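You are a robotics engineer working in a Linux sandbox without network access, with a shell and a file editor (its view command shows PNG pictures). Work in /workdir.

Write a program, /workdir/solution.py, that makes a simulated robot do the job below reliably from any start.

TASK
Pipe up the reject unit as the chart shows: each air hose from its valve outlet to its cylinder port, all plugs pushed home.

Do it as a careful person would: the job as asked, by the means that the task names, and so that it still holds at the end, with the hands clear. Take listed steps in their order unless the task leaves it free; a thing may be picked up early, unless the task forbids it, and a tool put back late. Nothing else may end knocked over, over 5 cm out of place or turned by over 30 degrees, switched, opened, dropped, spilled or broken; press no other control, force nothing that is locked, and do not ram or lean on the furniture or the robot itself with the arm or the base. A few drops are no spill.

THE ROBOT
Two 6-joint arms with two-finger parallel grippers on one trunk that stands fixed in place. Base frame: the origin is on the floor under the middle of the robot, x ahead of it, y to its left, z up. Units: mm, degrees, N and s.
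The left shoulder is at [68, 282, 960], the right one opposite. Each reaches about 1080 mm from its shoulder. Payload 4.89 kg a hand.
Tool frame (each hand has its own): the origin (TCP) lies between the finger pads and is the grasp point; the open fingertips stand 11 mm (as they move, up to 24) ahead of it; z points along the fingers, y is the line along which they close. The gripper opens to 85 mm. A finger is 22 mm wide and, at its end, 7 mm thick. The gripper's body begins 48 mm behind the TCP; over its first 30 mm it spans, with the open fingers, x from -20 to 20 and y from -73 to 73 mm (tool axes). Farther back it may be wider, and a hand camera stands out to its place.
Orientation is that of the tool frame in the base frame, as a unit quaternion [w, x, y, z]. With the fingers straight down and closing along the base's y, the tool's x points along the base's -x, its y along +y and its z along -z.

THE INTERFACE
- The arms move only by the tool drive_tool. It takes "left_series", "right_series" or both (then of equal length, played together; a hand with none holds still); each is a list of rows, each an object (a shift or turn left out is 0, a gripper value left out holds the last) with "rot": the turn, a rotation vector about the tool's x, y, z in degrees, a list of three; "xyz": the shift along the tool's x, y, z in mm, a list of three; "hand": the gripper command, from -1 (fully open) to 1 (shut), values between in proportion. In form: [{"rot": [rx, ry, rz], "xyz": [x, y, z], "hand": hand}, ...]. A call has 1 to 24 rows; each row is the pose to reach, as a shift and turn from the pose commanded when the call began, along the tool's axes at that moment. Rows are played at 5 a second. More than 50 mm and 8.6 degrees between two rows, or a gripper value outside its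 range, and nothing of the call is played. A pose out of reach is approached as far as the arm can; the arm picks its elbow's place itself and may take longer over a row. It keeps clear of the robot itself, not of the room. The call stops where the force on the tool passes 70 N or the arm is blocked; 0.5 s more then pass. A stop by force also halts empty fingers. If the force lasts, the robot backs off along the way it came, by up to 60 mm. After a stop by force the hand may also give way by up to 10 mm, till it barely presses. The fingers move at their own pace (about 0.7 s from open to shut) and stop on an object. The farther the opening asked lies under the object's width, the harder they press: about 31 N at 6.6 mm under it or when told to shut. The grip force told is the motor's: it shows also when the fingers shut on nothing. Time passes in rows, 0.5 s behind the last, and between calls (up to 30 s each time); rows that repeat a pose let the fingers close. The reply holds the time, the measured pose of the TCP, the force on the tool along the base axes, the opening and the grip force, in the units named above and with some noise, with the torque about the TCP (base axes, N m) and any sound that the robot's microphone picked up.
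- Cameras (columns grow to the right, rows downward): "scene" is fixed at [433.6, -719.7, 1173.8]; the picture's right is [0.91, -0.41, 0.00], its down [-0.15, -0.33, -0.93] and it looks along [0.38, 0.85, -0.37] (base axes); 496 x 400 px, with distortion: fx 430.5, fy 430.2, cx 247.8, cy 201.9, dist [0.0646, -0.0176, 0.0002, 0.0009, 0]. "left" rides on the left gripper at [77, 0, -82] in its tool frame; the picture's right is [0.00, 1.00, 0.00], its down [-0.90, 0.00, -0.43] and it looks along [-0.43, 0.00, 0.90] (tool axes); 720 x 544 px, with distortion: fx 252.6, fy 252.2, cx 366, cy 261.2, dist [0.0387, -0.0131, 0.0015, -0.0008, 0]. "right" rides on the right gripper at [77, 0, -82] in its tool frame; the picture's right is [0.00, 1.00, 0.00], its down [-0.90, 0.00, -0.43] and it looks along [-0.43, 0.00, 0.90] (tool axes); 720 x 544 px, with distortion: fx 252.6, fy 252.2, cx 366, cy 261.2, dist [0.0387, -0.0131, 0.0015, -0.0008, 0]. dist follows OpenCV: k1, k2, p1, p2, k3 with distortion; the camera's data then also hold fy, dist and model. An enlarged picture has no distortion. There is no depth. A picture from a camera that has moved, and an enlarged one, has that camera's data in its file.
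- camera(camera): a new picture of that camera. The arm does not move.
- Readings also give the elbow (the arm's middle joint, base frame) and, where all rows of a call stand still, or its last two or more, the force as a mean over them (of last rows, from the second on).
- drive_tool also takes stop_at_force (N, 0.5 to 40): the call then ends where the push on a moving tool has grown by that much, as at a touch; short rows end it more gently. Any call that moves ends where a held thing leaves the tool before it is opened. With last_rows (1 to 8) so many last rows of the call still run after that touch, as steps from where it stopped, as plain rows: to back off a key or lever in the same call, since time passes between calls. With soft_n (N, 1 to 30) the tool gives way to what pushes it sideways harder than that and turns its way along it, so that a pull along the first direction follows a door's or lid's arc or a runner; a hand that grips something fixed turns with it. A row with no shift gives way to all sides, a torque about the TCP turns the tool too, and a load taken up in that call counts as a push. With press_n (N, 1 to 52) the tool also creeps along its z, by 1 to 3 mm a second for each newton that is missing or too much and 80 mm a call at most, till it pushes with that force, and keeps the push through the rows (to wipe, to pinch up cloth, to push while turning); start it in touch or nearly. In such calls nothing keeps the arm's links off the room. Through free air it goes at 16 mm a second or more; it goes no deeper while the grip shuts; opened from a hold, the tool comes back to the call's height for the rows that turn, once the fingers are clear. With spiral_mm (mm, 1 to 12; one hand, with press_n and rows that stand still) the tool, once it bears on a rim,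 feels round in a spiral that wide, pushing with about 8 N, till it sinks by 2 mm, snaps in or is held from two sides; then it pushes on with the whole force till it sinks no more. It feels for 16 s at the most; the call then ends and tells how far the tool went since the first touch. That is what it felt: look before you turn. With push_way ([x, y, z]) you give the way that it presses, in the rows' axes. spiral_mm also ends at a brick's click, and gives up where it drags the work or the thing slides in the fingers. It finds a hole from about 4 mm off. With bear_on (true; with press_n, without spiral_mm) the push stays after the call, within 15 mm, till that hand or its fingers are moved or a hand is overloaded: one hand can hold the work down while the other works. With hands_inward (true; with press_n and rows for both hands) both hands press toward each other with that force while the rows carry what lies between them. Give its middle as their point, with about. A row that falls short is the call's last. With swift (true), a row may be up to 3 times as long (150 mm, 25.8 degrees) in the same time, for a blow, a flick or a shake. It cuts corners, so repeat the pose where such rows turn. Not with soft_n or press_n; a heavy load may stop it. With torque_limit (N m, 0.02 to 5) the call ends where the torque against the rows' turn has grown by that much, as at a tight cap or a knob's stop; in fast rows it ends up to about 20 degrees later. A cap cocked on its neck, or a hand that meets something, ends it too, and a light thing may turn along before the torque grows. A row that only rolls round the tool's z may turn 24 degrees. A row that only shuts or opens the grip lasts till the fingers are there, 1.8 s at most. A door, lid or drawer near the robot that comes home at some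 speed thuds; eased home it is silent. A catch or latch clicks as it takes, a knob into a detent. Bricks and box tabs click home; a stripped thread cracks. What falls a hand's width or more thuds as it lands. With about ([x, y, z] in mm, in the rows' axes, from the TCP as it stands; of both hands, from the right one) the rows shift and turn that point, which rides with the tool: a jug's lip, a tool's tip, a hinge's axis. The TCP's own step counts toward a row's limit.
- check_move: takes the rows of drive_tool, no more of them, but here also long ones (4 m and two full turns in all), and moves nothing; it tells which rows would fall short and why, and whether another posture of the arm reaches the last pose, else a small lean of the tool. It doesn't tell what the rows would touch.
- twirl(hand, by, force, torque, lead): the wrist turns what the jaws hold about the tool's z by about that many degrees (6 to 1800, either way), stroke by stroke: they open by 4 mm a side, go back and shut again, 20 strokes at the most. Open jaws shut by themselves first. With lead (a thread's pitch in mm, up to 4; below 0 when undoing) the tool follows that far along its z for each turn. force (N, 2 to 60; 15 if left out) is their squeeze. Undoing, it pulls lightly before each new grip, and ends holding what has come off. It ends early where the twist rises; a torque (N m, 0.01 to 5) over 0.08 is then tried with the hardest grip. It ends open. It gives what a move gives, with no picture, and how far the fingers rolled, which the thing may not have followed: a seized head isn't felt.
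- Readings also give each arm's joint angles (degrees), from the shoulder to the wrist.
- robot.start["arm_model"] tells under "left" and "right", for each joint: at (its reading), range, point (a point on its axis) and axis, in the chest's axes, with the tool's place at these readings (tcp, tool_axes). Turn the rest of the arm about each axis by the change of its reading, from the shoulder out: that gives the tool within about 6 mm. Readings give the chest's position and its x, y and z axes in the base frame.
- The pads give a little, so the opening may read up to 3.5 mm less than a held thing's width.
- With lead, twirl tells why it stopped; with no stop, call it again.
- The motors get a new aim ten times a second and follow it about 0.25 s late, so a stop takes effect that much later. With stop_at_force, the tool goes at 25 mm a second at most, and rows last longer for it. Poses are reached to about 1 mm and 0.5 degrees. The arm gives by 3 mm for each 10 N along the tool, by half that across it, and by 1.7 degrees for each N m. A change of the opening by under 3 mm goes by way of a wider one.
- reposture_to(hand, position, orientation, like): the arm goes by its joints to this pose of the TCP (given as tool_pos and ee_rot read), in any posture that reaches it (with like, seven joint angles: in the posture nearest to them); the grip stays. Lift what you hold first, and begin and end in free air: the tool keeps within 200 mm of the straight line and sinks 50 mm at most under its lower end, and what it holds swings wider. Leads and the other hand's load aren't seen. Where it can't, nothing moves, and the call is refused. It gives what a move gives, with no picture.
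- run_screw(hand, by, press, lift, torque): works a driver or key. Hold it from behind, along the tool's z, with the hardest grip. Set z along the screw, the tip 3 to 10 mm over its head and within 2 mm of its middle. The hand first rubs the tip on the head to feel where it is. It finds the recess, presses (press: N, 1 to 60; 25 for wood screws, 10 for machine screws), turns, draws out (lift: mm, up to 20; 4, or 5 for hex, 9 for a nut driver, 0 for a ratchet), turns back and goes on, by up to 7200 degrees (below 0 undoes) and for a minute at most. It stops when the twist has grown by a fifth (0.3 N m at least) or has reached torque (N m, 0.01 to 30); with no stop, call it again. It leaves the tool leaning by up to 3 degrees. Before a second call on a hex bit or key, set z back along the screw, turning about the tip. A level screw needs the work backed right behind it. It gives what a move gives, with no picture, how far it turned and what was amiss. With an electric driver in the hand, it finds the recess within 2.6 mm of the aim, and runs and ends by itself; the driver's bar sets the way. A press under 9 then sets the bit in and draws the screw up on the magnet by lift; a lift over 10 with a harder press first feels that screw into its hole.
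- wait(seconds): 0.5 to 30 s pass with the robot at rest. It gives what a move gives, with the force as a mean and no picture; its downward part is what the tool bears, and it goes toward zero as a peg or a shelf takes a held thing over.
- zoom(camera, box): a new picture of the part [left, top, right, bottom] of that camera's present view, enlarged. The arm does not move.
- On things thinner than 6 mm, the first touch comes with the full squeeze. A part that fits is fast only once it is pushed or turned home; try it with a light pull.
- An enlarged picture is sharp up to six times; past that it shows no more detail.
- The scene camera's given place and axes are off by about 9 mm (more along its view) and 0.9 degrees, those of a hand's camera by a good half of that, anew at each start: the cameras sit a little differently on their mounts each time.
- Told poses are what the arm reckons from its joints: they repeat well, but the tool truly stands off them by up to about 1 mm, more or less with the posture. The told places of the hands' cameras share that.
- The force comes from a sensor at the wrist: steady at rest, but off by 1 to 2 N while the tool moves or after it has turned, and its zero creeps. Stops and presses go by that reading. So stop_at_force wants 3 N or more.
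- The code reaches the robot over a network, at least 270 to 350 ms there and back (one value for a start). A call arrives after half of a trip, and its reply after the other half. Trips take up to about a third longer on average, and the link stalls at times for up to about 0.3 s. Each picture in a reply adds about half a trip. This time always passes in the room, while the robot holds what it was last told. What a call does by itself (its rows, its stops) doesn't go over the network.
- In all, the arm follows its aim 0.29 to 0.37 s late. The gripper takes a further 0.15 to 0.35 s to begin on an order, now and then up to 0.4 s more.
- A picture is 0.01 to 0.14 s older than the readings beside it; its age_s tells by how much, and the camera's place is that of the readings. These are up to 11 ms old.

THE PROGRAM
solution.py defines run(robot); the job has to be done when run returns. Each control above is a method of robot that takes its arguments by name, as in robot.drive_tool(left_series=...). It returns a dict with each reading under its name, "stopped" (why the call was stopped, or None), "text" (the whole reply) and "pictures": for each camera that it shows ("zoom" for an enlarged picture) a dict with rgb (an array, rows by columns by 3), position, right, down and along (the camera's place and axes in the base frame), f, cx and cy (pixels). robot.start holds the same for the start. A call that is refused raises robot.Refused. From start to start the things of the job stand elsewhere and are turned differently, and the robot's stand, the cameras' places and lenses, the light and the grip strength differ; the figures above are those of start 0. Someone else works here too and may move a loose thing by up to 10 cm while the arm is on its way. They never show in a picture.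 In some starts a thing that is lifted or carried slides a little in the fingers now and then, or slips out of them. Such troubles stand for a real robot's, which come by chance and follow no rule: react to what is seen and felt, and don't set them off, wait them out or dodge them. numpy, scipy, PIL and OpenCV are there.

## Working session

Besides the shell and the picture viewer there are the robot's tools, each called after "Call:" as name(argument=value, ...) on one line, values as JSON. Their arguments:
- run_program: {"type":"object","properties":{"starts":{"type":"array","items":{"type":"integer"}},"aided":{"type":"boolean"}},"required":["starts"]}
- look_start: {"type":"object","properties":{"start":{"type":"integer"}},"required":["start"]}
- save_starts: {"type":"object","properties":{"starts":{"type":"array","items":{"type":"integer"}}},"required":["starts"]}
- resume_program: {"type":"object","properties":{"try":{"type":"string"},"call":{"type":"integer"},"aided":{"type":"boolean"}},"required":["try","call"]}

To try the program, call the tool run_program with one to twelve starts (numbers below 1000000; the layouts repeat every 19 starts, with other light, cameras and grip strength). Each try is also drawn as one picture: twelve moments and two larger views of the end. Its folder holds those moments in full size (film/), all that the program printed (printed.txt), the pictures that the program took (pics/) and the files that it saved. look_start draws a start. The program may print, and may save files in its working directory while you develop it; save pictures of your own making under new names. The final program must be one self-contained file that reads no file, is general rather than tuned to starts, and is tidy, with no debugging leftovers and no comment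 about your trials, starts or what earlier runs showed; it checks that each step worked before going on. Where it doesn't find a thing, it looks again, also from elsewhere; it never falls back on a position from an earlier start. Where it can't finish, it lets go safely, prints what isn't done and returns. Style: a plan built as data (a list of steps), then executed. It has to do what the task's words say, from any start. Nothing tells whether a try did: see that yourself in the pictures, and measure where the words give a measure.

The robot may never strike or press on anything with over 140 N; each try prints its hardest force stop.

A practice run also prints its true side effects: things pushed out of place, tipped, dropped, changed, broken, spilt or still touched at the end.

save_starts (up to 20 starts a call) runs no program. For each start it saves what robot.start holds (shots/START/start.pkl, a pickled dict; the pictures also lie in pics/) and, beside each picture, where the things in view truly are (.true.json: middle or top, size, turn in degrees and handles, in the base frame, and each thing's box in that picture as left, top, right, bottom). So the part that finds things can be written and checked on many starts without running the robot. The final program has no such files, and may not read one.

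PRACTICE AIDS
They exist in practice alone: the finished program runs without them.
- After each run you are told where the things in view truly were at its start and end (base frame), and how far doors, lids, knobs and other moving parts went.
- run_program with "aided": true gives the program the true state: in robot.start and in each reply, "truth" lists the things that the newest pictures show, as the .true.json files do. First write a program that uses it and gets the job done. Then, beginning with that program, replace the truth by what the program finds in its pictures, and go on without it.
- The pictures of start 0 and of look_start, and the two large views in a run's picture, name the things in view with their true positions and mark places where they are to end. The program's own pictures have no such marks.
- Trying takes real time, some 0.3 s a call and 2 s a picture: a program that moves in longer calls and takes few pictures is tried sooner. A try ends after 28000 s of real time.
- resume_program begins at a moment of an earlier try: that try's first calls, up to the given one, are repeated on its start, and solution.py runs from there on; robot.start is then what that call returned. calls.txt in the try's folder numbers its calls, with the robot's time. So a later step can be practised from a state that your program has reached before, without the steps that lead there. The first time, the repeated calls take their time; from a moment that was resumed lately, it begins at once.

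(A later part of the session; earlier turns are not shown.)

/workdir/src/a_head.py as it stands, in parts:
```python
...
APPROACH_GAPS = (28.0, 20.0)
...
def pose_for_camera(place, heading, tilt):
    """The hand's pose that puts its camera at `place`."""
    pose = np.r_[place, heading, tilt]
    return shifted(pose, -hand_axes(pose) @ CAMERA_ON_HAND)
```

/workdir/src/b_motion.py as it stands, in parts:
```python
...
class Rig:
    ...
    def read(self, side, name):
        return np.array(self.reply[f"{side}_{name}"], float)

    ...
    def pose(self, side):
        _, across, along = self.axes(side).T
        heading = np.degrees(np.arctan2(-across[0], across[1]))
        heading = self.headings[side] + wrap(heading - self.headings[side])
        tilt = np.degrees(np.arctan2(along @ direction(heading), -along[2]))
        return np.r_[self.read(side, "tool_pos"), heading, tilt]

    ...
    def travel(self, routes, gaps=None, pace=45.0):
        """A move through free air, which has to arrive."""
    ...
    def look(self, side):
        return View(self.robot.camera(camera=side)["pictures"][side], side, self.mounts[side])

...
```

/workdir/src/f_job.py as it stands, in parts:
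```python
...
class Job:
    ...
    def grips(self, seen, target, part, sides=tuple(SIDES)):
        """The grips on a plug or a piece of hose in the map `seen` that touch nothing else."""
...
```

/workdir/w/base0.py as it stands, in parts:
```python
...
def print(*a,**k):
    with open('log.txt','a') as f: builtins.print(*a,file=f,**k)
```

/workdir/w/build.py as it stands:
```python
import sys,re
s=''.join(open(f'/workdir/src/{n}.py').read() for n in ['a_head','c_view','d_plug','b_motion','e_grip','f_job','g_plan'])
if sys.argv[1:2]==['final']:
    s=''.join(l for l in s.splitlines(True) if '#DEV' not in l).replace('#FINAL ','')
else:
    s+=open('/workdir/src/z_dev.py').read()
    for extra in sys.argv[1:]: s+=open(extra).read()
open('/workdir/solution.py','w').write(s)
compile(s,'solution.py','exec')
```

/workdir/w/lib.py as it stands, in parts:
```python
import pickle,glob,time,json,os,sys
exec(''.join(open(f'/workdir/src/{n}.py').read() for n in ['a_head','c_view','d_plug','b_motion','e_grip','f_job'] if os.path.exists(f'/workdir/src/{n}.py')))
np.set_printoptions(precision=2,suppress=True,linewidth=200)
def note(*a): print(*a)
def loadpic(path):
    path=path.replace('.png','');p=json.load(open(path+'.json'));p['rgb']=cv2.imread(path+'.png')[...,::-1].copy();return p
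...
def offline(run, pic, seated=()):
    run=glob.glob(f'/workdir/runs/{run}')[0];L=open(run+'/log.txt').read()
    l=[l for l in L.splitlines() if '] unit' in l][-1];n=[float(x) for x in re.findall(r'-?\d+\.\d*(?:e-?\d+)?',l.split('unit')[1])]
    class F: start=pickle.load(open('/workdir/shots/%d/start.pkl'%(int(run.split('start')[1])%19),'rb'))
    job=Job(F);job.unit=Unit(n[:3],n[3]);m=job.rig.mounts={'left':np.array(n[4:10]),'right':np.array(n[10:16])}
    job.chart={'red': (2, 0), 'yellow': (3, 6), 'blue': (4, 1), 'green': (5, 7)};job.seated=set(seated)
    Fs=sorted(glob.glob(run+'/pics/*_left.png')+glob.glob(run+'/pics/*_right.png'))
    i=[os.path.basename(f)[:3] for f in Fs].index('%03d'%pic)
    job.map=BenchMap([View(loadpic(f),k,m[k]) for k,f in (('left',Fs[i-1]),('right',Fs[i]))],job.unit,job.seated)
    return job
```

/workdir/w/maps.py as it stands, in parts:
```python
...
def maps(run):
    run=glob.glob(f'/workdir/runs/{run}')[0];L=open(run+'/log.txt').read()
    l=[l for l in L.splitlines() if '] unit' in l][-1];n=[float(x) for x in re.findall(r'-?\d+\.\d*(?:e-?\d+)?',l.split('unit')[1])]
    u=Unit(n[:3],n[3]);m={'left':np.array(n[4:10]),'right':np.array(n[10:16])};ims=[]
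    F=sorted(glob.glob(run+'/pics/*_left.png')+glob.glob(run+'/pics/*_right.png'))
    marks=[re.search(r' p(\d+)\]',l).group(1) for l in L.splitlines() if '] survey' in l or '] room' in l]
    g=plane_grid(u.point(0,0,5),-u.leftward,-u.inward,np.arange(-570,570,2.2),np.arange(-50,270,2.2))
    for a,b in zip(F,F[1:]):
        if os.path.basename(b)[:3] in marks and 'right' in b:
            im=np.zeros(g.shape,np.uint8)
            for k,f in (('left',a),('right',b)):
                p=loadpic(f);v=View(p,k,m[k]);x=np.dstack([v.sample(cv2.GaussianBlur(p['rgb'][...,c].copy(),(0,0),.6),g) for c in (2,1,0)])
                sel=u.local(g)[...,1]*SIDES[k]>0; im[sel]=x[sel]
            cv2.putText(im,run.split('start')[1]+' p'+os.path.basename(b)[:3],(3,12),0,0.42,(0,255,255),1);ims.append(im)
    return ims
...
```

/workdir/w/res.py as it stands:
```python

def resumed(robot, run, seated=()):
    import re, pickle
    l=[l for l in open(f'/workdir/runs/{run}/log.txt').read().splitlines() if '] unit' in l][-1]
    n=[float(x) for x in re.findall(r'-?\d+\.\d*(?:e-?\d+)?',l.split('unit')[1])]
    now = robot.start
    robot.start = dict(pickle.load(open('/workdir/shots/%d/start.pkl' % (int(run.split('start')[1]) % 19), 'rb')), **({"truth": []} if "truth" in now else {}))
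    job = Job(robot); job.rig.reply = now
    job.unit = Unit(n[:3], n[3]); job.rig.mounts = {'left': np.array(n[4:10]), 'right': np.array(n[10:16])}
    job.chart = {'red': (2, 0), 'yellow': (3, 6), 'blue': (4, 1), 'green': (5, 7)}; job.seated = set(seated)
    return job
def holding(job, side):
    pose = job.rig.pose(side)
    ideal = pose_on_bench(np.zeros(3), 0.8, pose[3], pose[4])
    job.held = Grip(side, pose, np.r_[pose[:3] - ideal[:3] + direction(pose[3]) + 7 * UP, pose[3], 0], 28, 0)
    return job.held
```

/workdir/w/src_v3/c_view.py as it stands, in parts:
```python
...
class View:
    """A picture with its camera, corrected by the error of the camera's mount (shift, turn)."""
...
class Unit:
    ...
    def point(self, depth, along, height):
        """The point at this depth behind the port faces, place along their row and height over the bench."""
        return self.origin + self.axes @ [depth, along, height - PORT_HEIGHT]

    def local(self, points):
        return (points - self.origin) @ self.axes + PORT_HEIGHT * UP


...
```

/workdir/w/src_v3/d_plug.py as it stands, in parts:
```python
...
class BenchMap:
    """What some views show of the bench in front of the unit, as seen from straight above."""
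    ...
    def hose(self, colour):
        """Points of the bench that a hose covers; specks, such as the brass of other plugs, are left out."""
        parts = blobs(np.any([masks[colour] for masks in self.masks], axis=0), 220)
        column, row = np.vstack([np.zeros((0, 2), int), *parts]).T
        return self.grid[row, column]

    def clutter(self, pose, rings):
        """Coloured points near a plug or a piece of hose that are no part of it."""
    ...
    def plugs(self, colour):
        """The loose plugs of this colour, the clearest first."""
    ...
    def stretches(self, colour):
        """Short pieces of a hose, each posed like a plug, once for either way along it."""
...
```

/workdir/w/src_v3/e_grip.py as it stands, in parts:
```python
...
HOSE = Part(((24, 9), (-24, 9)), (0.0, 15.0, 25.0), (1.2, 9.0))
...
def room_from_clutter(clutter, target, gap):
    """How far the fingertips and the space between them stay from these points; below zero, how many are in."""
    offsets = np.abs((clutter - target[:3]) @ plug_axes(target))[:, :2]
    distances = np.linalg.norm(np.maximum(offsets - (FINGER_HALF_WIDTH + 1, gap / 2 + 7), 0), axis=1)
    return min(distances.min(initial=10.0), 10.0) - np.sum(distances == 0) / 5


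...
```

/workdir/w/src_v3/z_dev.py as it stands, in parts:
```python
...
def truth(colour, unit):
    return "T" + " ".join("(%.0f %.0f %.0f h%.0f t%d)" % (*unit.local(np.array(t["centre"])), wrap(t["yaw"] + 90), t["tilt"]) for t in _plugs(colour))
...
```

Call:
run_program(starts=[2,7,10,12,13,1], aided=true)

```text
start 2: the program ran to its end; ended at 179 s after 77 calls; force stops 0; side effects: none; picture: runs/015_start2/film.png
truly, at the start (base frame, mm): red air hose middle [665.0, 224.0, 743.0]; red hose plug middle [678.0, 108.0, 747.0], turned -163.0 degrees; red hose plug middle [719.0, 121.0, 747.0], turned -163.0 degrees; yellow air hose middle [791.0, 358.0, 743.0]; yellow hose plug middle [746.0, 251.0, 747.0], turned 168.0 degrees; yellow hose plug middle [789.0, 242.0, 747.0], turned 168.0 degrees; blue air hose middle [766.0, -161.0, 743.0]; blue hose plug middle [739.0, -48.0, 747.0], turned 1.0 degrees; blue hose plug middle [783.0, -45.0, 747.0], turned 2.0 degrees; green air hose middle [730.0, -262.0, 743.0]; green hose plug middle [679.0, -159.0, 747.0], turned 17.0 degrees; green hose plug middle [720.0, -146.0, 747.0], turned 10.0 degrees
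truly, at the end (base frame, mm): red air hose middle [601.0, 450.0, 745.0]; red hose plug middle [572.0, 581.0, 747.0], turned 174.0 degrees; red hose plug middle [700.0, 532.0, 747.0], turned 154.0 degrees; yellow air hose middle [769.0, 414.0, 744.0]; yellow hose plug middle [739.0, 530.0, 747.0], turned 179.0 degrees; yellow hose plug middle [799.0, 526.0, 747.0], turned -177.0 degrees; blue air hose middle [771.0, -412.0, 746.0]; blue hose plug middle [807.0, -521.0, 747.0], turned 173.0 degrees; blue hose plug middle [726.0, -530.0, 747.0], turned 177.0 degrees; green air hose middle [650.0, -410.0, 743.0]; green hose plug middle [744.0, -438.0, 747.0], turned -154.0 degrees; green hose plug middle [676.0, -558.0, 747.0], turned -166.0 degrees

start 7: the program ran to its end; ended at 178 s after 77 calls; force stops 0; side effects: red hose a on the floor; red hose b on the floor; picture: runs/015_start7/film.png
truly, at the start (base frame, mm): red air hose middle [834.0, 270.0, 743.0]; red hose plug middle [779.0, 169.0, 747.0], turned 160.0 degrees; red hose plug middle [819.0, 154.0, 747.0], turned 160.0 degrees; yellow air hose middle [727.0, 180.0, 743.0]; yellow hose plug middle [732.0, 63.0, 747.0], turned -167.0 degrees; yellow hose plug middle [774.0, 73.0, 747.0], turned -167.0 degrees; blue air hose middle [741.0, -183.0, 743.0]; blue hose plug middle [661.0, -93.0, 747.0], turned 16.0 degrees; blue hose plug middle [703.0, -82.0, 747.0], turned 16.0 degrees; green air hose middle [714.0, -346.0, 743.0]; green hose plug middle [699.0, -231.0, 747.0], turned -3.0 degrees; green hose plug middle [743.0, -234.0, 747.0], turned -3.0 degrees
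truly, at the end (base frame, mm): yellow air hose middle [814.0, 412.0, 745.0]; yellow hose plug middle [780.0, 525.0, 747.0], turned 177.0 degrees; yellow hose plug middle [833.0, 525.0, 747.0], turned -169.0 degrees; blue air hose middle [840.0, -413.0, 743.0]; blue hose plug middle [898.0, -507.0, 747.0], turned 169.0 degrees; blue hose plug middle [817.0, -534.0, 747.0], turned 165.0 degrees; green air hose middle [716.0, -408.0, 743.0]; green hose plug middle [751.0, -516.0, 747.0], turned 173.0 degrees; green hose plug middle [663.0, -525.0, 747.0], turned 173.0 degrees; hose chart middle [1110.0, 98.0, 873.0], turned -98.0 degrees

start 10: the program ran to its end; ended at 198 s after 92 calls; force stops 0; side effects: none; picture: runs/015_start10/film.png
truly, at the start (base frame, mm): red air hose middle [759.0, 271.0, 743.0]; red hose plug middle [716.0, 163.0, 747.0], turned 169.0 degrees; red hose plug middle [759.0, 154.0, 747.0], turned 169.0 degrees; yellow air hose middle [581.0, 312.0, 742.0]; yellow hose plug middle [609.0, 199.0, 747.0], turned -154.0 degrees; yellow hose plug middle [649.0, 218.0, 747.0], turned -154.0 degrees; blue air hose middle [787.0, -192.0, 743.0]; blue hose plug middle [747.0, -83.0, 747.0], turned 9.0 degrees; blue hose plug middle [790.0, -76.0, 747.0], turned 9.0 degrees; green air hose middle [782.0, -312.0, 744.0]; green hose plug middle [754.0, -200.0, 747.0], turned 3.0 degrees; green hose plug middle [798.0, -197.0, 747.0], turned 3.0 degrees
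truly, at the end (base frame, mm): red air hose middle [656.0, 409.0, 745.0]; red hose plug middle [564.0, 471.0, 747.0], turned -149.0 degrees; red hose plug middle [641.0, 545.0, 747.0], turned -168.0 degrees; yellow air hose middle [769.0, 415.0, 745.0]; yellow hose plug middle [733.0, 532.0, 747.0], turned -172.0 degrees; yellow hose plug middle [816.0, 524.0, 747.0], turned 172.0 degrees; blue air hose middle [796.0, -411.0, 743.0]; blue hose plug middle [826.0, -507.0, 747.0], turned 171.0 degrees; blue hose plug middle [789.0, -539.0, 747.0], turned -175.0 degrees; green air hose middle [668.0, -407.0, 743.0]; green hose plug middle [713.0, -508.0, 747.0], turned 176.0 degrees; hose chart middle [1068.0, -54.0, 873.0], turned -84.0 degrees
lay the hoses out beside the unit: no piece of the hose is seen lying free
lay the hoses out beside the unit: no piece of the hose is seen lying free
lay the hoses out beside the unit: no piece of the hose is seen lying free
lay the hoses out beside the unit: no piece of the hose is seen lying free

start 12: the program ran to its end; ended at 171 s after 77 calls; force stops 0; side effects: none; picture: runs/015_start12/film.png
truly, at the start (base frame, mm): red air hose middle [720.0, 203.0, 743.0]; red hose plug middle [654.0, 105.0, 747.0], turned -180.0 degrees; red hose plug middle [697.0, 105.0, 747.0], turned -180.0 degrees; yellow air hose middle [676.0, 328.0, 743.0]; yellow hose plug middle [657.0, 214.0, 747.0], turned -179.0 degrees; yellow hose plug middle [701.0, 215.0, 747.0], turned -179.0 degrees; blue air hose middle [721.0, -316.0, 744.0]; blue hose plug middle [721.0, -200.0, 747.0], turned -12.0 degrees; blue hose plug middle [765.0, -208.0, 747.0], turned -11.0 degrees; green air hose middle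 [686.0, -243.0, 743.0]; green hose plug middle [640.0, -137.0, 747.0], turned 12.0 degrees; green hose plug middle [683.0, -127.0, 747.0], turned 12.0 degrees
truly, at the end (base frame, mm): red air hose middle [652.0, 417.0, 744.0]; red hose plug middle [620.0, 532.0, 747.0], turned 152.0 degrees; red hose plug middle [710.0, 515.0, 747.0], turned 144.0 degrees; yellow air hose middle [769.0, 412.0, 745.0]; yellow hose plug middle [738.0, 529.0, 747.0], turned 179.0 degrees; yellow hose plug middle [804.0, 522.0, 747.0], turned -178.0 degrees; blue air hose middle [774.0, -412.0, 743.0]; blue hose plug middle [817.0, -517.0, 747.0], turned 174.0 degrees; blue hose plug middle [724.0, -533.0, 747.0], turned 172.0 degrees; green air hose middle [671.0, -409.0, 743.0]; green hose plug middle [708.0, -506.0, 747.0], turned 174.0 degrees; green hose plug middle [652.0, -535.0, 747.0], turned -176.0 degrees

start 13: the program ran to its end; ended at 178 s after 77 calls; force stops 0; side effects: none; picture: runs/015_start13/film.png
truly, at the start (base frame, mm): red air hose middle [768.0, 108.0, 743.0]; red hose plug middle [726.0, 0.0, 747.0], turned 170.0 degrees; red hose plug middle [769.0, -8.0, 747.0], turned 170.0 degrees; yellow air hose middle [605.0, 239.0, 743.0]; yellow hose plug middle [641.0, 128.0, 747.0], turned -151.0 degrees; yellow hose plug middle [679.0, 149.0, 747.0], turned -151.0 degrees; blue air hose middle [731.0, -275.0, 743.0]; blue hose plug middle [695.0, -164.0, 747.0], turned 7.0 degrees; blue hose plug middle [738.0, -159.0, 747.0], turned 7.0 degrees; green air hose middle [607.0, -339.0, 743.0]; green hose plug middle [613.0, -223.0, 747.0], turned -14.0 degrees; green hose plug middle [656.0, -234.0, 747.0], turned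 -14.0 degrees
truly, at the end (base frame, mm): red air hose middle [657.0, 313.0, 745.0]; red hose plug middle [621.0, 425.0, 747.0], turned 177.0 degrees; red hose plug middle [697.0, 428.0, 747.0], turned 179.0 degrees; yellow air hose middle [772.0, 313.0, 744.0]; yellow hose plug middle [723.0, 431.0, 747.0], turned -166.0 degrees; yellow hose plug middle [819.0, 419.0, 747.0], turned 180.0 degrees; blue air hose middle [776.0, -511.0, 743.0]; blue hose plug middle [813.0, -616.0, 747.0], turned 173.0 degrees; blue hose plug middle [744.0, -632.0, 747.0], turned -178.0 degrees; green air hose middle [661.0, -506.0, 743.0]; green hose plug middle [693.0, -616.0, 747.0], turned 172.0 degrees; green hose plug middle [607.0, -621.0, 747.0], turned 172.0 degrees

start 1: the program ran to its end; ended at 182 s after 77 calls; force stops 0; side effects: none; picture: runs/015_start1/film.png
truly, at the start (base frame, mm): red air hose middle [814.0, 198.0, 743.0]; red hose plug middle [798.0, 82.0, 747.0], turned -177.0 degrees; red hose plug middle [842.0, 84.0, 747.0], turned -177.0 degrees; yellow air hose middle [738.0, 246.0, 743.0]; yellow hose plug middle [677.0, 147.0, 747.0], turned 160.0 degrees; yellow hose plug middle [719.0, 132.0, 747.0], turned 160.0 degrees; blue air hose middle [845.0, -149.0, 765.0]; blue hose plug middle [794.0, -53.0, 747.0], turned 21.0 degrees; blue hose plug middle [835.0, -37.0, 747.0], turned 21.0 degrees; green air hose middle [747.0, -317.0, 743.0]; green hose plug middle [696.0, -213.0, 747.0], turned 15.0 degrees; green hose plug middle [739.0, -201.0, 747.0], turned 15.0 degrees
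truly, at the end (base frame, mm): red air hose middle [728.0, 423.0, 746.0]; red hose plug middle [679.0, 529.0, 747.0], turned -179.0 degrees; red hose plug middle [778.0, 544.0, 747.0], turned 174.0 degrees; yellow air hose middle [808.0, 408.0, 744.0]; yellow hose plug middle [727.0, 504.0, 748.0], turned -162.0 degrees; yellow hose plug middle [832.0, 531.0, 747.0], turned -173.0 degrees; blue air hose middle [780.0, -382.0, 745.0]; blue hose plug middle [885.0, -339.0, 747.0], turned -106.0 degrees; blue hose plug middle [895.0, -405.0, 747.0], turned -92.0 degrees; green air hose middle [715.0, -406.0, 743.0]; green hose plug middle [755.0, -507.0, 747.0], turned 173.0 degrees; green hose plug middle [677.0, -531.0, 747.0], turned 177.0 degrees
```

```bash
cd /workdir; sed -i 's/np.arange(-570,570,2.2),np.arange(-50,270,2.2)/np.arange(-620,620,2.4),np.arange(-70,270,2.4)/' w/maps.py; python3 w/maps.py 015_start2@[0:5:2 2>/dev/null; python3 w/maps.py 015_start2@0:5:2 015_start7@0:5:2 015_start10@0:5:2 015_start12@0:5:2 015_start13@0:5:2 015_start1@0:5:2; for s in 7 2 1 10; do grep -v '\] room\|unit \[' runs/015_start$s/log.txt | cut -c1-200; done
```

```text
[17 t24 p020] hose green right [-149.2 -427.8] [3.1 0. ] 28.0 31
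[22 t35 p020] touch True 0.0 raised 0.0 gap 3.0 36.3
[22 t35 p020] stow green -148 -308 -155.0 -165.0
[22 t35 p020] route [0. 0. 0. 0. 0. 0. 0.]
[33 t66 p042] hose red left [ -5.8 350.4] [-7.7 15. ] 28.0 24
[38 t77 p042] touch True 0.2 raised 0.0 gap 2.3 36.6
[38 t77 p042] stow red -42 230 -155.0 0.17394182921235754
[38 t77 p042] route [0. 0. 0. 0. 0. 0. 0.]
[42 t92 p042] !! F1 thud, thud None
[43 t94 p042] !! F1 thud None
[48 t104 p062] hose blue right [ -78.2 -252.5] [-0.3  0. ] 28.0 29
[53 t114 p062] touch True -0.1 raised 0.0 gap 3.0 36.8
[53 t114 p062] stow blue -135 -158 -45.0 -165.0
[53 t114 p062] route [0. 0. 0. 0. 0. 0. 0.]
[64 t145 p083] hose yellow left [-156.8  259.9] [11.1  0. ] 28.0 31
[69 t156 p083] touch True 0.1 raised 0.0 gap 3.0 36.6
[69 t156 p083] stow yellow -127 141 -45.0 0.17394182921235754
[69 t156 p083] route [0. 0. 0. 0. 0. 0. 0.]
[77 t177 p099] real 271 cpu 11
[17 t24 p020] hose yellow left [ -4.8 438.8] [-17.6   0. ] 28.0 32
[22 t35 p020] touch True -0.0 raised 0.0 gap 3.2 22.9
[22 t35 p020] stow yellow -30 322 -45.0 0.27067568600092223
[22 t35 p020] route [0. 0. 0. 0. 0. 0. 0.]
[32 t60 p041] hose red left [-166.1  306.7] [8.7 0. ] 28.0 30
[37 t71 p041] touch True 0.0 raised 0.0 gap 3.5 22.8
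[37 t71 p041] stow red -136 185 -155.0 0.27067568600092223
[37 t71 p041] route [0. 0. 0. 0. 0. 0. 0.]
[47 t98 p061] hose green right [ -97.6 -294.8] [-79.4   0. ] 28.0 36
[52 t109 p061] touch True 0.5 raised 0.0 gap 3.2 22.8
[52 t109 p061] stow green -108 -175 -155.0 -165.0
[52 t109 p061] route [0. 0. 0. 0. 0. 0. 0.]
[63 t140 p082] hose blue right [ -38.6 -246. ] [7.6 0. ] 28.0 29
[68 t152 p082] touch True -0.2 raised 0.0 gap 3.2 22.7
[68 t152 p082] stow blue -48 -132 -45.0 -165.0
[68 t152 p082] route [0. 0. 0. 0. 0. 0. 0.]
[77 t178 p100] real 268 cpu 10
[17 t25 p021] hose green right [ -97.2 -396. ] [0.9 0. ] 28.0 30
[22 t36 p021] touch True -0.1 raised 0.0 gap 3.2 20.8
[22 t36 p021] stow green -126 -282 -155.0 -165.0
[22 t36 p021] route [0. 0. 0. 0. 0. 0. 0.]
[33 t68 p042] hose yellow left [-107.8  326.8] [-1.  0.] 28.0 29
[38 t78 p042] touch True -0.4 raised 0.0 gap 3.6 21.1
[38 t78 p042] stow yellow -139 209 -45.0 -0.023487171926340606
[38 t78 p042] route [0. 0. 0. 0. 0. 0. 0.]
[48 t105 p062] hose red left [-48.  281.8] [-3.  0.] 28.0 30
[53 t116 p062] touch True 0.1 raised 0.0 gap 3.2 20.7
[53 t116 p062] stow red -47 155 -155.0 -0.023487171926340606
[53 t116 p062] route [0. 0. 0. 0. 0. 0. 0.]
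[63 t143 p081] hose blue right [ -48.7 -114.2] [-77.7  25. ] 28.0 26
[68 t155 p081] touch True -0.1 raised 0.0 gap 2.9 19.7
[68 t155 p081] stow blue -35 -106 -45.0 -165.0
[68 t155 p081] route [0. 0. 0. 0. 0. 0. 0.]
[77 t180 p099] real 274 cpu 10
[17 t23 p020] hose yellow left [-267.4  387.2] [18.9  0. ] 28.0 31
[21 t32 p020] touch False -3.4 raised 0.0 gap 3.2 38.3
[21 t32 p020] stow yellow -212 272 -45.0 0.027059899783159414
[21 t32 p020] route [0. 0. 0. 0. 0. 0. 0.]
[31 t57 p040] hose red left [-68.4 321.4] [75.1  0. ] 28.0 28
[36 t68 p040] touch True 0.4 raised 0.0 gap 3.2 37.6
[36 t68 p040] stow red -63 221 -155.0 0.027059899783159414
[36 t68 p040] route [0. 0. 0. 0. 0. 0. 0.]
[44 t87 p057] SETBACK lay the hoses out beside the unit no piece of the hose is seen lying free
[47 t90 p060] SETBACK lay the hoses out beside the unit no piece of the hose is seen lying free
[52 t100 p067] SETBACK lay the hoses out beside the unit no piece of the hose is seen lying free
[57 t110 p073] SETBACK lay the hoses out beside the unit no piece of the hose is seen lying free
[62 t120 p079] hose green right [ -26.7 -393.6] [-7.  0.] 28.0 31
[67 t130 p079] touch True -0.0 raised 0.0 gap 3.2 38.2
[67 t130 p079] stow green -33 -265 -155.0 -165.0
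[67 t130 p079] route [0. 0. 0. 0. 0. 0. 0.]
[78 t161 p099] hose blue right [ -16.8 -277.3] [-5.4 15. ] 28.0 25
[83 t172 p099] touch True 0.2 raised 0.0 gap 2.5 37.4
[83 t172 p099] stow blue -31 -168 -45.0 -165.0
[83 t172 p099] route [0. 0. 0. 0. 0. 0. 0.]
[92 t197 p117] real 296 cpu 18
```

View /workdir/w/m.png

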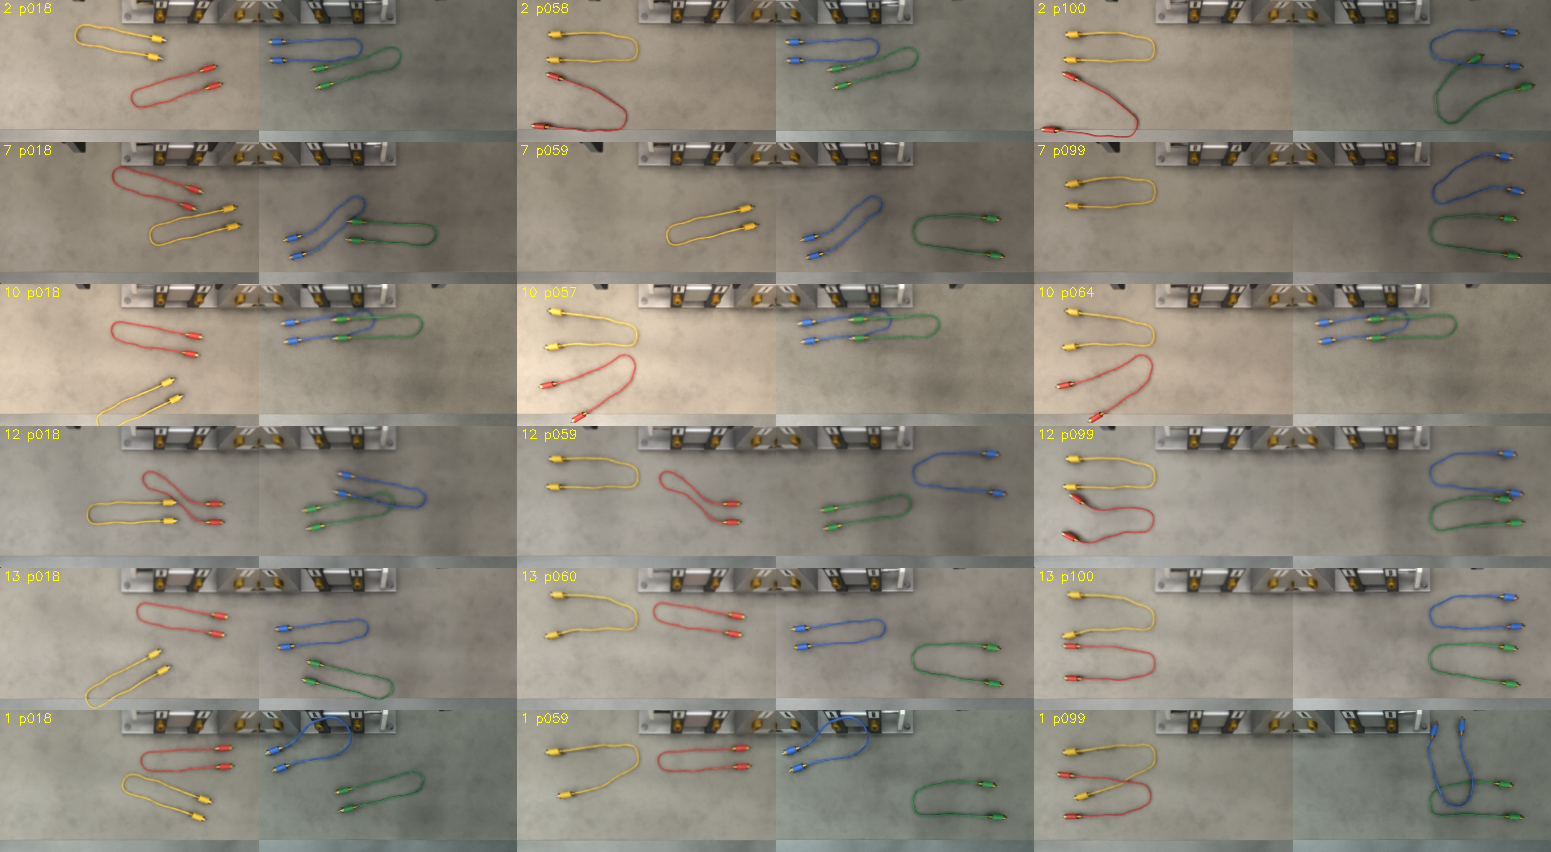

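```bash
cd /workdir; ls runs/015_start7/pics/*.png | sed -n '42,60p'; sed -n '36,46p' runs/015_start7/calls.txt; cat w/mont.py; python3 w/mont.py w/a.png 4 0.6 0 $(ls runs/015_start7/pics/*.png | sed -n '48,59p')
```

```text
36 73.8 s drive_tool
37 75.0 s drive_tool
38 76.8 s drive_tool
39 81.4 s drive_tool
40 86.0 s drive_tool
41 90.6 s drive_tool
42 92.5 s drive_tool
43 94.4 s drive_tool
44 97.0 s drive_tool
45 97.4 s camera
46 98.0 s camera
import sys,cv2,numpy as np,os
# usage: mont.py out cols scale rot files...
out,cols,sc,rot=sys.argv[1],int(sys.argv[2]),float(sys.argv[3]),int(sys.argv[4])
ims=[]
for f in sys.argv[5:]:
    im=cv2.imread(f)
    if rot: im=im[::-1,::-1].copy()
    im=cv2.resize(im,None,fx=sc,fy=sc,interpolation=cv2.INTER_AREA if sc<1 else cv2.INTER_CUBIC)
    cv2.putText(im,'/'.join(f.split('/')[-3::2])[:-4],(3,14),0,0.45,(0,255,255),1); ims.append(im)
H=max(i.shape[0] for i in ims);W=max(i.shape[1] for i in ims)
rows=(len(ims)+cols-1)//cols
M=np.zeros((rows*H,cols*W,3),np.uint8)
for k,i in enumerate(ims): M[k//cols*H:k//cols*H+i.shape[0],k%cols*W:k%cols*W+i.shape[1]]=i
cv2.imwrite(out,M)Traceback (most recent call last):
  File "/workdir/w/mont.py", line 10, in <module>
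    H=max(i.shape[0] for i in ims);W=max(i.shape[1] for i in ims)
ValueError: max() iterable argument is empty
```

View /workdir/w/a.png

```text
The path /workdir/w/a.png does not exist. Please provide a valid path.
```

```bash
cd /workdir; ls runs/015_start7/pics/ | tr '\n' ' '; ls runs/015_start7/film
```

```text
000_left.json 000_left.png 000_right.json 000_right.png 000_scene.json 000_scene.png 002_zoom.json 002_zoom.png 003_zoom.json 003_zoom.png 006_left.json 006_left.png 007_right.json 007_right.png 009_left.json 009_left.png 011_right.json 011_right.png 013_left.json 013_left.png 014_right.json 014_right.png 017_left.json 017_left.png 018_right.json 018_right.png 020_zoom.json 020_zoom.png 038_left.json 038_left.png 039_right.json 039_right.png 042_zoom.json 042_zoom.png 058_left.json 058_left.png 059_right.json 059_right.png 062_zoom.json 062_zoom.png 079_left.json 079_left.png 080_right.json 080_right.png 083_zoom.json 083_zoom.png 098_left.json 098_left.png 099_right.json 099_right.png 00_0s.png
01_11s.png
02_25s.png
03_40s.png
04_57s.png
05_74s.png
06_97s.png
07_111s.png
08_129s.png
09_145s.png
10_166s.png
11_178s.png
```

View /workdir/runs/015_start7/film.png

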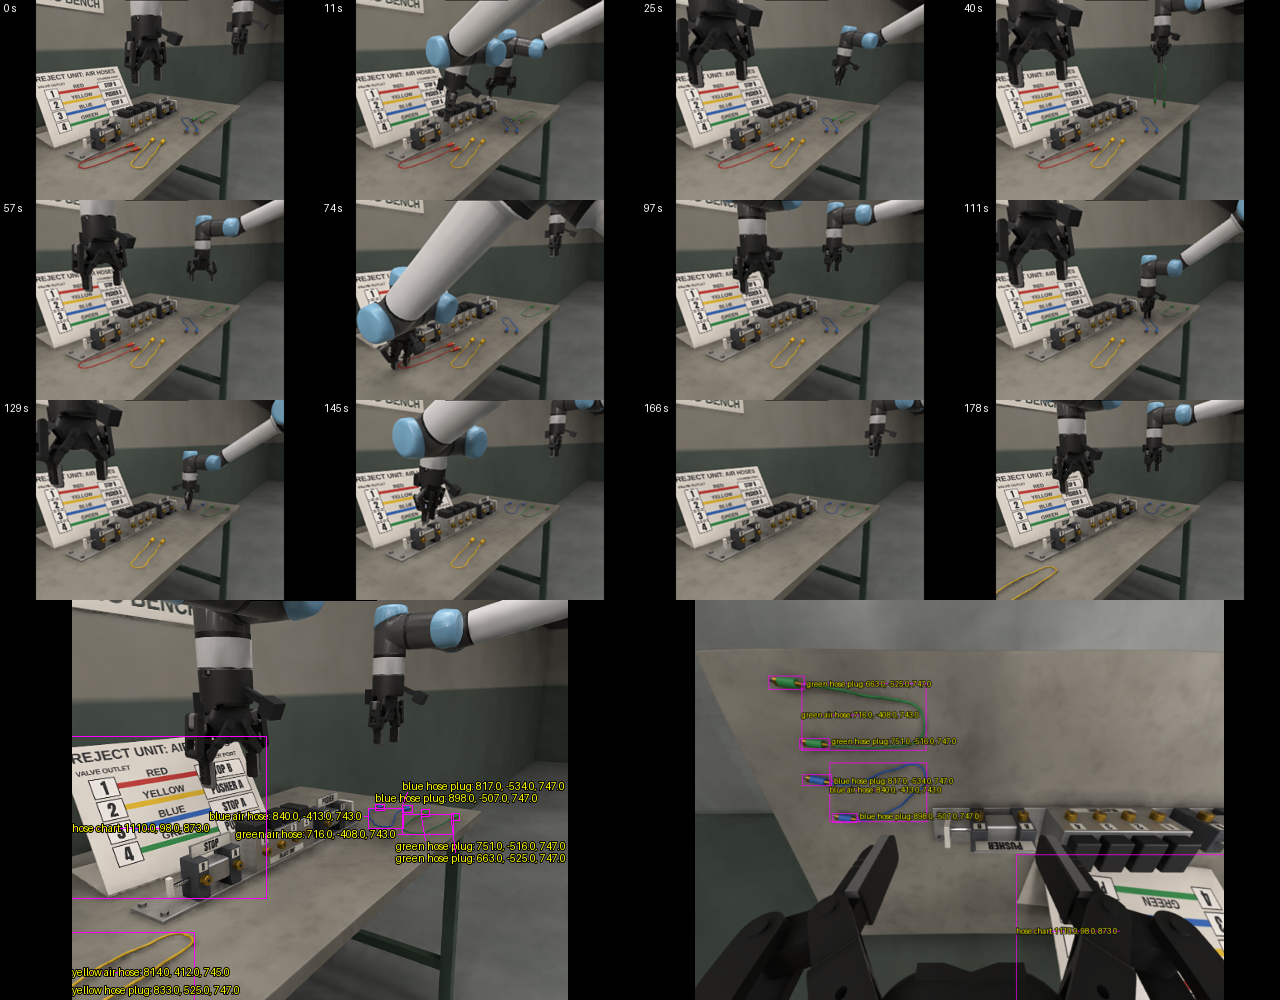

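```bash
cd /workdir; sed -i 's/job.seated = set(seated)/job.seated = dict.fromkeys(seated, 0.3); job.visited = set(seated); job.pushed_to = dict.fromkeys(seated, 0.7); job.measured = True/' w/res.py; sed -i 's/job.seated=set(seated)/job.seated=dict.fromkeys(seated,0.3)/' w/lib.py; cat > w/x1.py <<'E'

def _run(robot):
    job = resumed(robot, '015_start7')
    rig = job.rig
    for k in range(3):
        robot.camera(camera='left')['pictures']['left']['rgb']
        note(job.unit.local(rig.pose('left')[:3]), rig.pose('left')[3:], truth('red', job.unit))
    robot.camera(camera='scene')['pictures']['scene']['rgb']
    rig.travel({'right': [pose_for_camera(job.unit.point(-200, 50, 250), 80, 35)]})
    rig.look('right')
    note(truth('red', job.unit))
E
python3 w/build.py w/res.py w/x1.py
```

```text
(no output)
```

Call:
resume_program(try="015_start7", call=41, aided=true)

```text
start 7: the program ran to its end; ended at 98 s after 6 calls; force stops 0; side effects: red hose is still touched; picture: runs/016_start7/film.png
truly, at the start (base frame, mm): red air hose middle [834.0, 270.0, 743.0]; red hose plug middle [779.0, 169.0, 747.0], turned 160.0 degrees; red hose plug middle [819.0, 154.0, 747.0], turned 160.0 degrees; yellow air hose middle [727.0, 180.0, 743.0]; yellow hose plug middle [732.0, 63.0, 747.0], turned -167.0 degrees; yellow hose plug middle [774.0, 73.0, 747.0], turned -167.0 degrees; blue air hose middle [741.0, -183.0, 743.0]; blue hose plug middle [661.0, -93.0, 747.0], turned 16.0 degrees; blue hose plug middle [703.0, -82.0, 747.0], turned 16.0 degrees; green air hose middle [714.0, -346.0, 743.0]; green hose plug middle [699.0, -231.0, 747.0], turned -3.0 degrees; green hose plug middle [743.0, -234.0, 747.0], turned -3.0 degrees
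truly, at the end (base frame, mm): red air hose middle [668.0, 391.0, 735.0]; red hose plug middle [589.0, 365.0, 628.0], turned -136.0 degrees; red hose plug middle [708.0, 542.0, 747.0], turned 177.0 degrees; yellow air hose middle [727.0, 180.0, 743.0]; yellow hose plug middle [732.0, 63.0, 747.0], turned -167.0 degrees; yellow hose plug middle [774.0, 73.0, 747.0], turned -167.0 degrees; blue air hose middle [741.0, -183.0, 743.0]; blue hose plug middle [661.0, -93.0, 747.0], turned 16.0 degrees; blue hose plug middle [703.0, -82.0, 747.0], turned 16.0 degrees; green air hose middle [716.0, -408.0, 743.0]; green hose plug middle [751.0, -516.0, 747.0], turned 173.0 degrees; green hose plug middle [663.0, -525.0, 747.0], turned 173.0 degrees; hose chart middle [1110.0, 98.0, 873.0], turned -98.0 degrees
```

```bash
cd /workdir; cat runs/016_start7/log.txt; ls runs/016_start7/pics/*.png; cat > w/x1.py <<'E'

def _run(robot):
    job = resumed(robot, '015_start7')
    rig = job.rig
    for k in range(12):
        r = robot.camera(camera='left')
        if k in (0, 11): r['pictures']['left']['rgb']
        note(round(r['time_s'], 2), job.unit.local(rig.pose('left')[:3]), rig.pose('left')[3:], truth('red', job.unit))
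    rig.travel({'right': [pose_for_camera(job.unit.point(-200, 100, 250), 80, 55)]})
    rig.look('right')
    note(truth('red', job.unit))
E
python3 w/build.py w/res.py w/x1.py
```

```text
[1 t0 p055] [-163.5  335.3   42.8] [0.3 0. ] T(-266 399 -107 h-57 t17) (-153 542 7 h-93 t90)
[2 t0 p056] [-163.5  335.3   42.8] [0.3 0. ] T(-269 397 -107 h-52 t17) (-153 542 7 h-93 t90)
[3 t0 p057] [-163.5  335.3   42.8] [0.3 0. ] T(-277 371 -111 h-45 t11) (-153 542 7 h-93 t90)
[6 t97 p060] T(-269 372 -112 h-47 t6) (-153 542 7 h-93 t90)
[6 t97 p060] real 16 cpu 0
runs/016_start7/pics/055_left.png
runs/016_start7/pics/056_left.png
runs/016_start7/pics/057_left.png
runs/016_start7/pics/058_scene.png
runs/016_start7/pics/060_right.png
```

Call:
resume_program(try="015_start7", call=40, aided=true)

```text
start 7: the program crashed; ended at 87 s after 1 calls; force stops 0; side effects: red hose is still touched; picture: runs/017_start7/film.png
truly, at the start (base frame, mm): red air hose middle [834.0, 270.0, 743.0]; red hose plug middle [779.0, 169.0, 747.0], turned 160.0 degrees; red hose plug middle [819.0, 154.0, 747.0], turned 160.0 degrees; yellow air hose middle [727.0, 180.0, 743.0]; yellow hose plug middle [732.0, 63.0, 747.0], turned -167.0 degrees; yellow hose plug middle [774.0, 73.0, 747.0], turned -167.0 degrees; blue air hose middle [741.0, -183.0, 743.0]; blue hose plug middle [661.0, -93.0, 747.0], turned 16.0 degrees; blue hose plug middle [703.0, -82.0, 747.0], turned 16.0 degrees; green air hose middle [714.0, -346.0, 743.0]; green hose plug middle [699.0, -231.0, 747.0], turned -3.0 degrees; green hose plug middle [743.0, -234.0, 747.0], turned -3.0 degrees
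truly, at the end (base frame, mm): red air hose middle [686.0, 566.0, 940.0]; red hose plug middle [662.0, 577.0, 842.0], turned -178.0 degrees; red hose plug middle [700.0, 575.0, 811.0], turned -180.0 degrees; yellow air hose middle [727.0, 180.0, 743.0]; yellow hose plug middle [732.0, 63.0, 747.0], turned -167.0 degrees; yellow hose plug middle [774.0, 73.0, 747.0], turned -167.0 degrees; blue air hose middle [741.0, -183.0, 743.0]; blue hose plug middle [661.0, -93.0, 747.0], turned 16.0 degrees; blue hose plug middle [703.0, -82.0, 747.0], turned 16.0 degrees; green air hose middle [716.0, -408.0, 743.0]; green hose plug middle [751.0, -516.0, 747.0], turned 173.0 degrees; green hose plug middle [663.0, -525.0, 747.0], turned 173.0 degrees
Traceback (most recent call last):
  File "solution.py", line 1323, in run
    _run(_S["robot"])
    ~~~~^^^^^^^^^^^^^
  File "solution.py", line 1348, in _run
    note(round(r['time_s'], 2), job.unit.local(rig.pose('left')[:3]), rig.pose('left')[3:], truth('red', job.unit))
               ~^^^^^^^^^^
KeyError: 'time_s'
```

```bash
cd /workdir; cat runs/017_start7/log.txt; python3 w/mont.py w/a.png 3 0.7 0 $(ls runs/016_start7/pics/*left.png | tail -1) $(ls runs/017_start7/pics/*left.png | tail -1) $(ls runs/017_start7/pics/*right.png | tail -1)
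```

```text
cat: runs/017_start7/log.txt: No such file or directory
ls: cannot access 'runs/017_start7/pics/*right.png': No such file or directory
```

View /workdir/w/a.png

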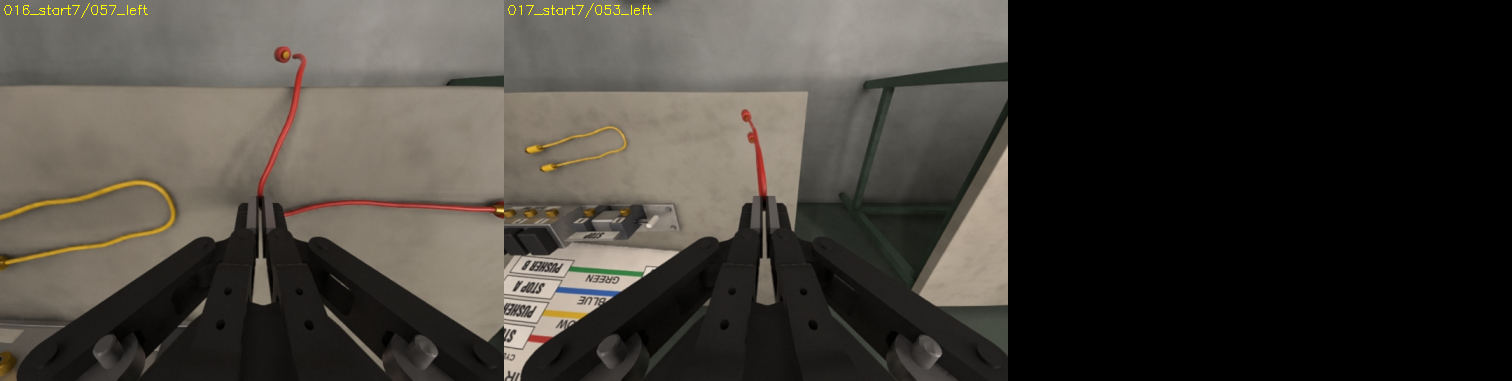

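```bash
cd /workdir; cat > w/ed.py <<'E'
def sub(path, a, b, new):
    s=open(path).read(); i=s.index(a); j=s.index(b,i) if b else len(s)
    open(path,'w').write(s[:i]+new+s[j:])
def rep(path, a, b):
    s=open(path).read(); assert s.count(a)==1,(a,s.count(a)); open(path,'w').write(s.replace(a,b))
A,B,C,D,E_,F,G,Z=['/workdir/src/%s.py'%n for n in ['a_head','b_motion','c_view','d_plug','e_grip','f_job','g_plan','z_dev']]
E
cat > w/t2.py <<'E'
exec(open('/workdir/w/lib.py').read())
ims=[]
for run,pic,colour,z in (('015_start10',37,'red',40),('015_start2',58,'green',61),('015_start10',57,'green',None),('015_start10',64,'blue',67)):
    job=offline(run,pic)
    ends=np.array([p[:3] for p in job.map.plugs(colour)[:2]]);print(run,colour,len(ends))
    side='left' if job.map.hose(colour)[:,1].mean()>0 else 'right'
    maps=[job.map]+([BenchMap([View(loadpic(f'/workdir/runs/{run}/pics/{z:03d}_zoom.png'),side,job.rig.mounts[side])],job.unit,())] if z else [])
    for m in maps:
        S=sorted(m.stretches(colour),key=lambda s:abs(s[3])/8-np.linalg.norm(ends-s[:3],axis=1).min())
        print(' n',len(S))
        for s in S[:5]:
            c=m.clutter(s,HOSE.outline)
            print('  ',job.unit.local(s[:3])[:2],round(s[3]),round(np.linalg.norm(ends-s[:3],axis=1).min()),[round(room_from_clutter(c,s,g)) for g in APPROACH_GAPS],len(job.grips(m,s,HOSE,[side])))
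        im=np.dstack([mm[colour] for mm in (m.masks*3)[:3]]).astype(np.uint8)*255
        ims.append(im[100:, 620:1070] if side=='left' else im[100:,170:620])
while len(ims)%4: ims.append(ims[0]*0)
cv2.imwrite('w/a.png',np.vstack([np.hstack(ims[i:i+4]) for i in range(0,len(ims),4)]))
E
python3 w/t2.py
```

```text
Traceback (most recent call last):
  File "/workdir/w/t2.py", line 4, in <module>
    job=offline(run,pic)
  File "<string>", line 14, in offline
  File "<string>", line 777, in __init__
  File "<string>", line 549, in __init__
AttributeError: type object 'F' has no attribute 'Refused'
```

View /workdir/w/a.png

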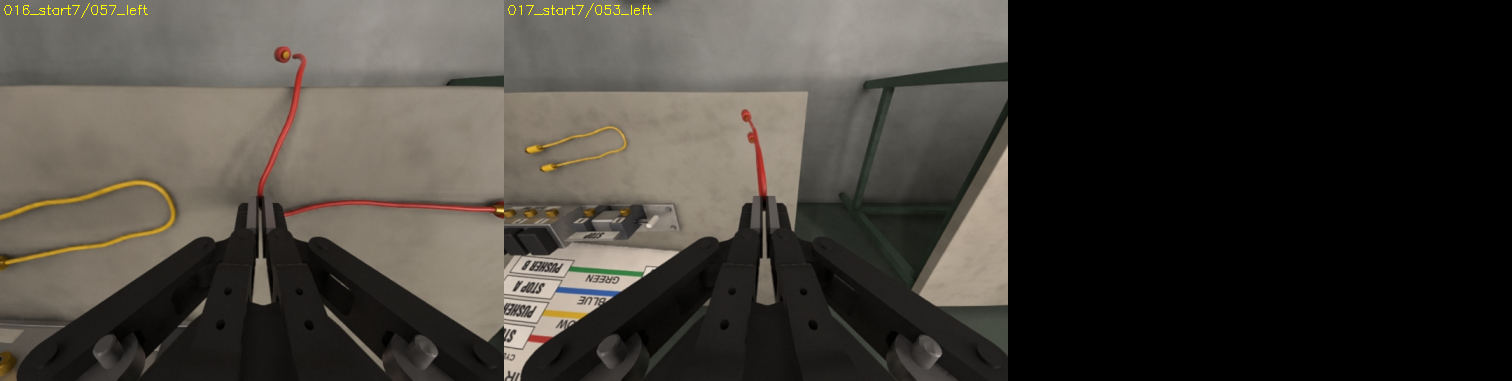

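```bash
cd /workdir; sed -i 's/    class F: start=/    class F: Refused=KeyError; start=/' w/lib.py; grep -h '\] room' runs/015_start10/log.txt | cut -c1-16; python3 w/t2.py
```

```text
[15 t18 p018] ro
[29 t52 p036] ro
[44 t87 p057] ro
[47 t90 p060] ro
[50 t94 p064] ro
[55 t103 p070] r
[60 t114 p076] r
[76 t154 p097] r
[92 t197 p117] rTraceback (most recent call last):
  File "/workdir/w/t2.py", line 4, in <module>
    job=offline(run,pic)
  File "<string>", line 17, in offline
ValueError: '037' is not in list
```

View /workdir/w/a.png

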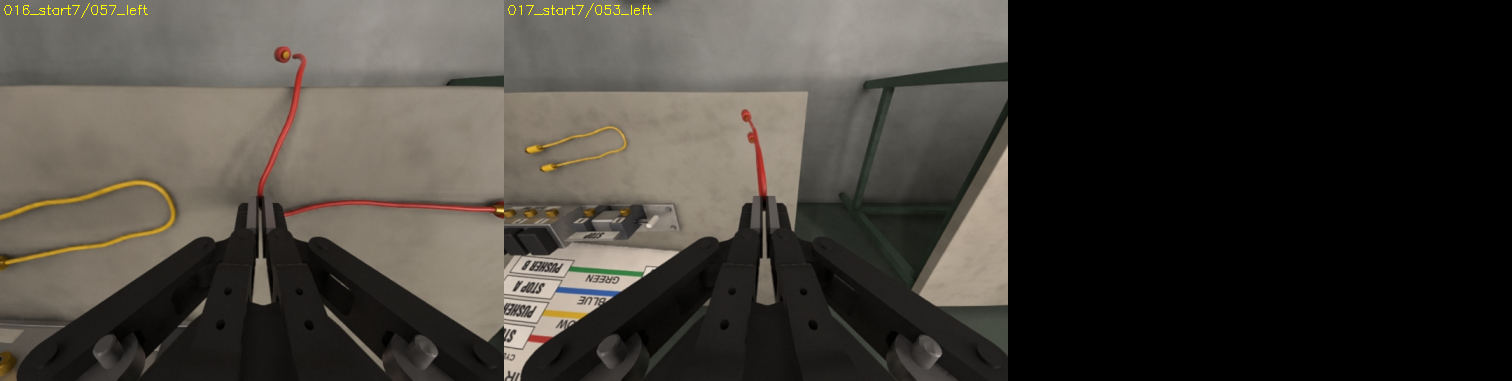

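```bash
cd /workdir; sed -i "s/'015_start10',37/'015_start10',36/" w/t2.py; python3 w/t2.py
```

```text
015_start10 red 2
 n 88
   [-21.57 331.67] 89 177 [-13, -9] 0
   [-21.57 331.67] -91 177 [-13, -9] 0
   [-21.64 330.95] 88 176 [-13, -9] 0
   [-21.64 330.95] -92 176 [-13, -9] 0
   [-68.81 324.5 ] 72 163 [-2, -2] 0
 n 42
   [-19.99 334.72] -90 180 [-11, -7] 0
   [-19.99 334.72] 90 180 [-11, -7] 0
   [-20.77 326.1 ] 81 172 [-12, -8] 0
   [-20.77 326.1 ] -99 172 [-12, -8] 0
   [-67.38 325.43] 73 164 [-2, -2] 0
015_start2 green 2
 n 30
   [ -77.3  -216.53] -68 71 [-33, -33] 0
   [ -77.67 -214.99] -71 70 [-33, -33] 0
   [ -77.9  -214.15] -72 69 [-34, -34] 0
   [ -78.04 -213.82] -73 68 [-35, -35] 0
   [-117.05 -224.66] -76 67 [10, 10] 3
 n 112
   [ -59.37 -337.5 ] 9 193 [5, 5] 3
   [ -53.84 -335.61] 26 193 [5, 5] 3
   [ -68.38 -337.02] -15 189 [5, 5] 3
   [ -50.53 -333.92] 37 192 [5, 5] 3
   [ -50.18 -333.58] 38 191 [5, 5] 3
015_start10 green 2
 n 0
015_start10 blue 2
 n 122
   [ -19.51 -275.74] -10 193 [-10, -7] 0
   [ -19.6  -275.33] -8 193 [-10, -8] 0
   [  -6.69 -272.96] 26 192 [-10, -9] 0
   [  -6.26 -272.65] 26 192 [-9, -9] 0
   [ -25.49 -273.45] -26 189 [-7, -4] 0
 n 46
   [ -18.5  -276.51] -11 194 [-12, -8] 0
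   [  -6.34 -275.34] 19 195 [-19, -13] 0
   [  -4.11 -274.03] 27 193 [-14, -11] 0
   [ -25.83 -273.09] -34 189 [-8, -5] 0
   [ -26.17 -272.79] -35 189 [-8, -4] 0
```

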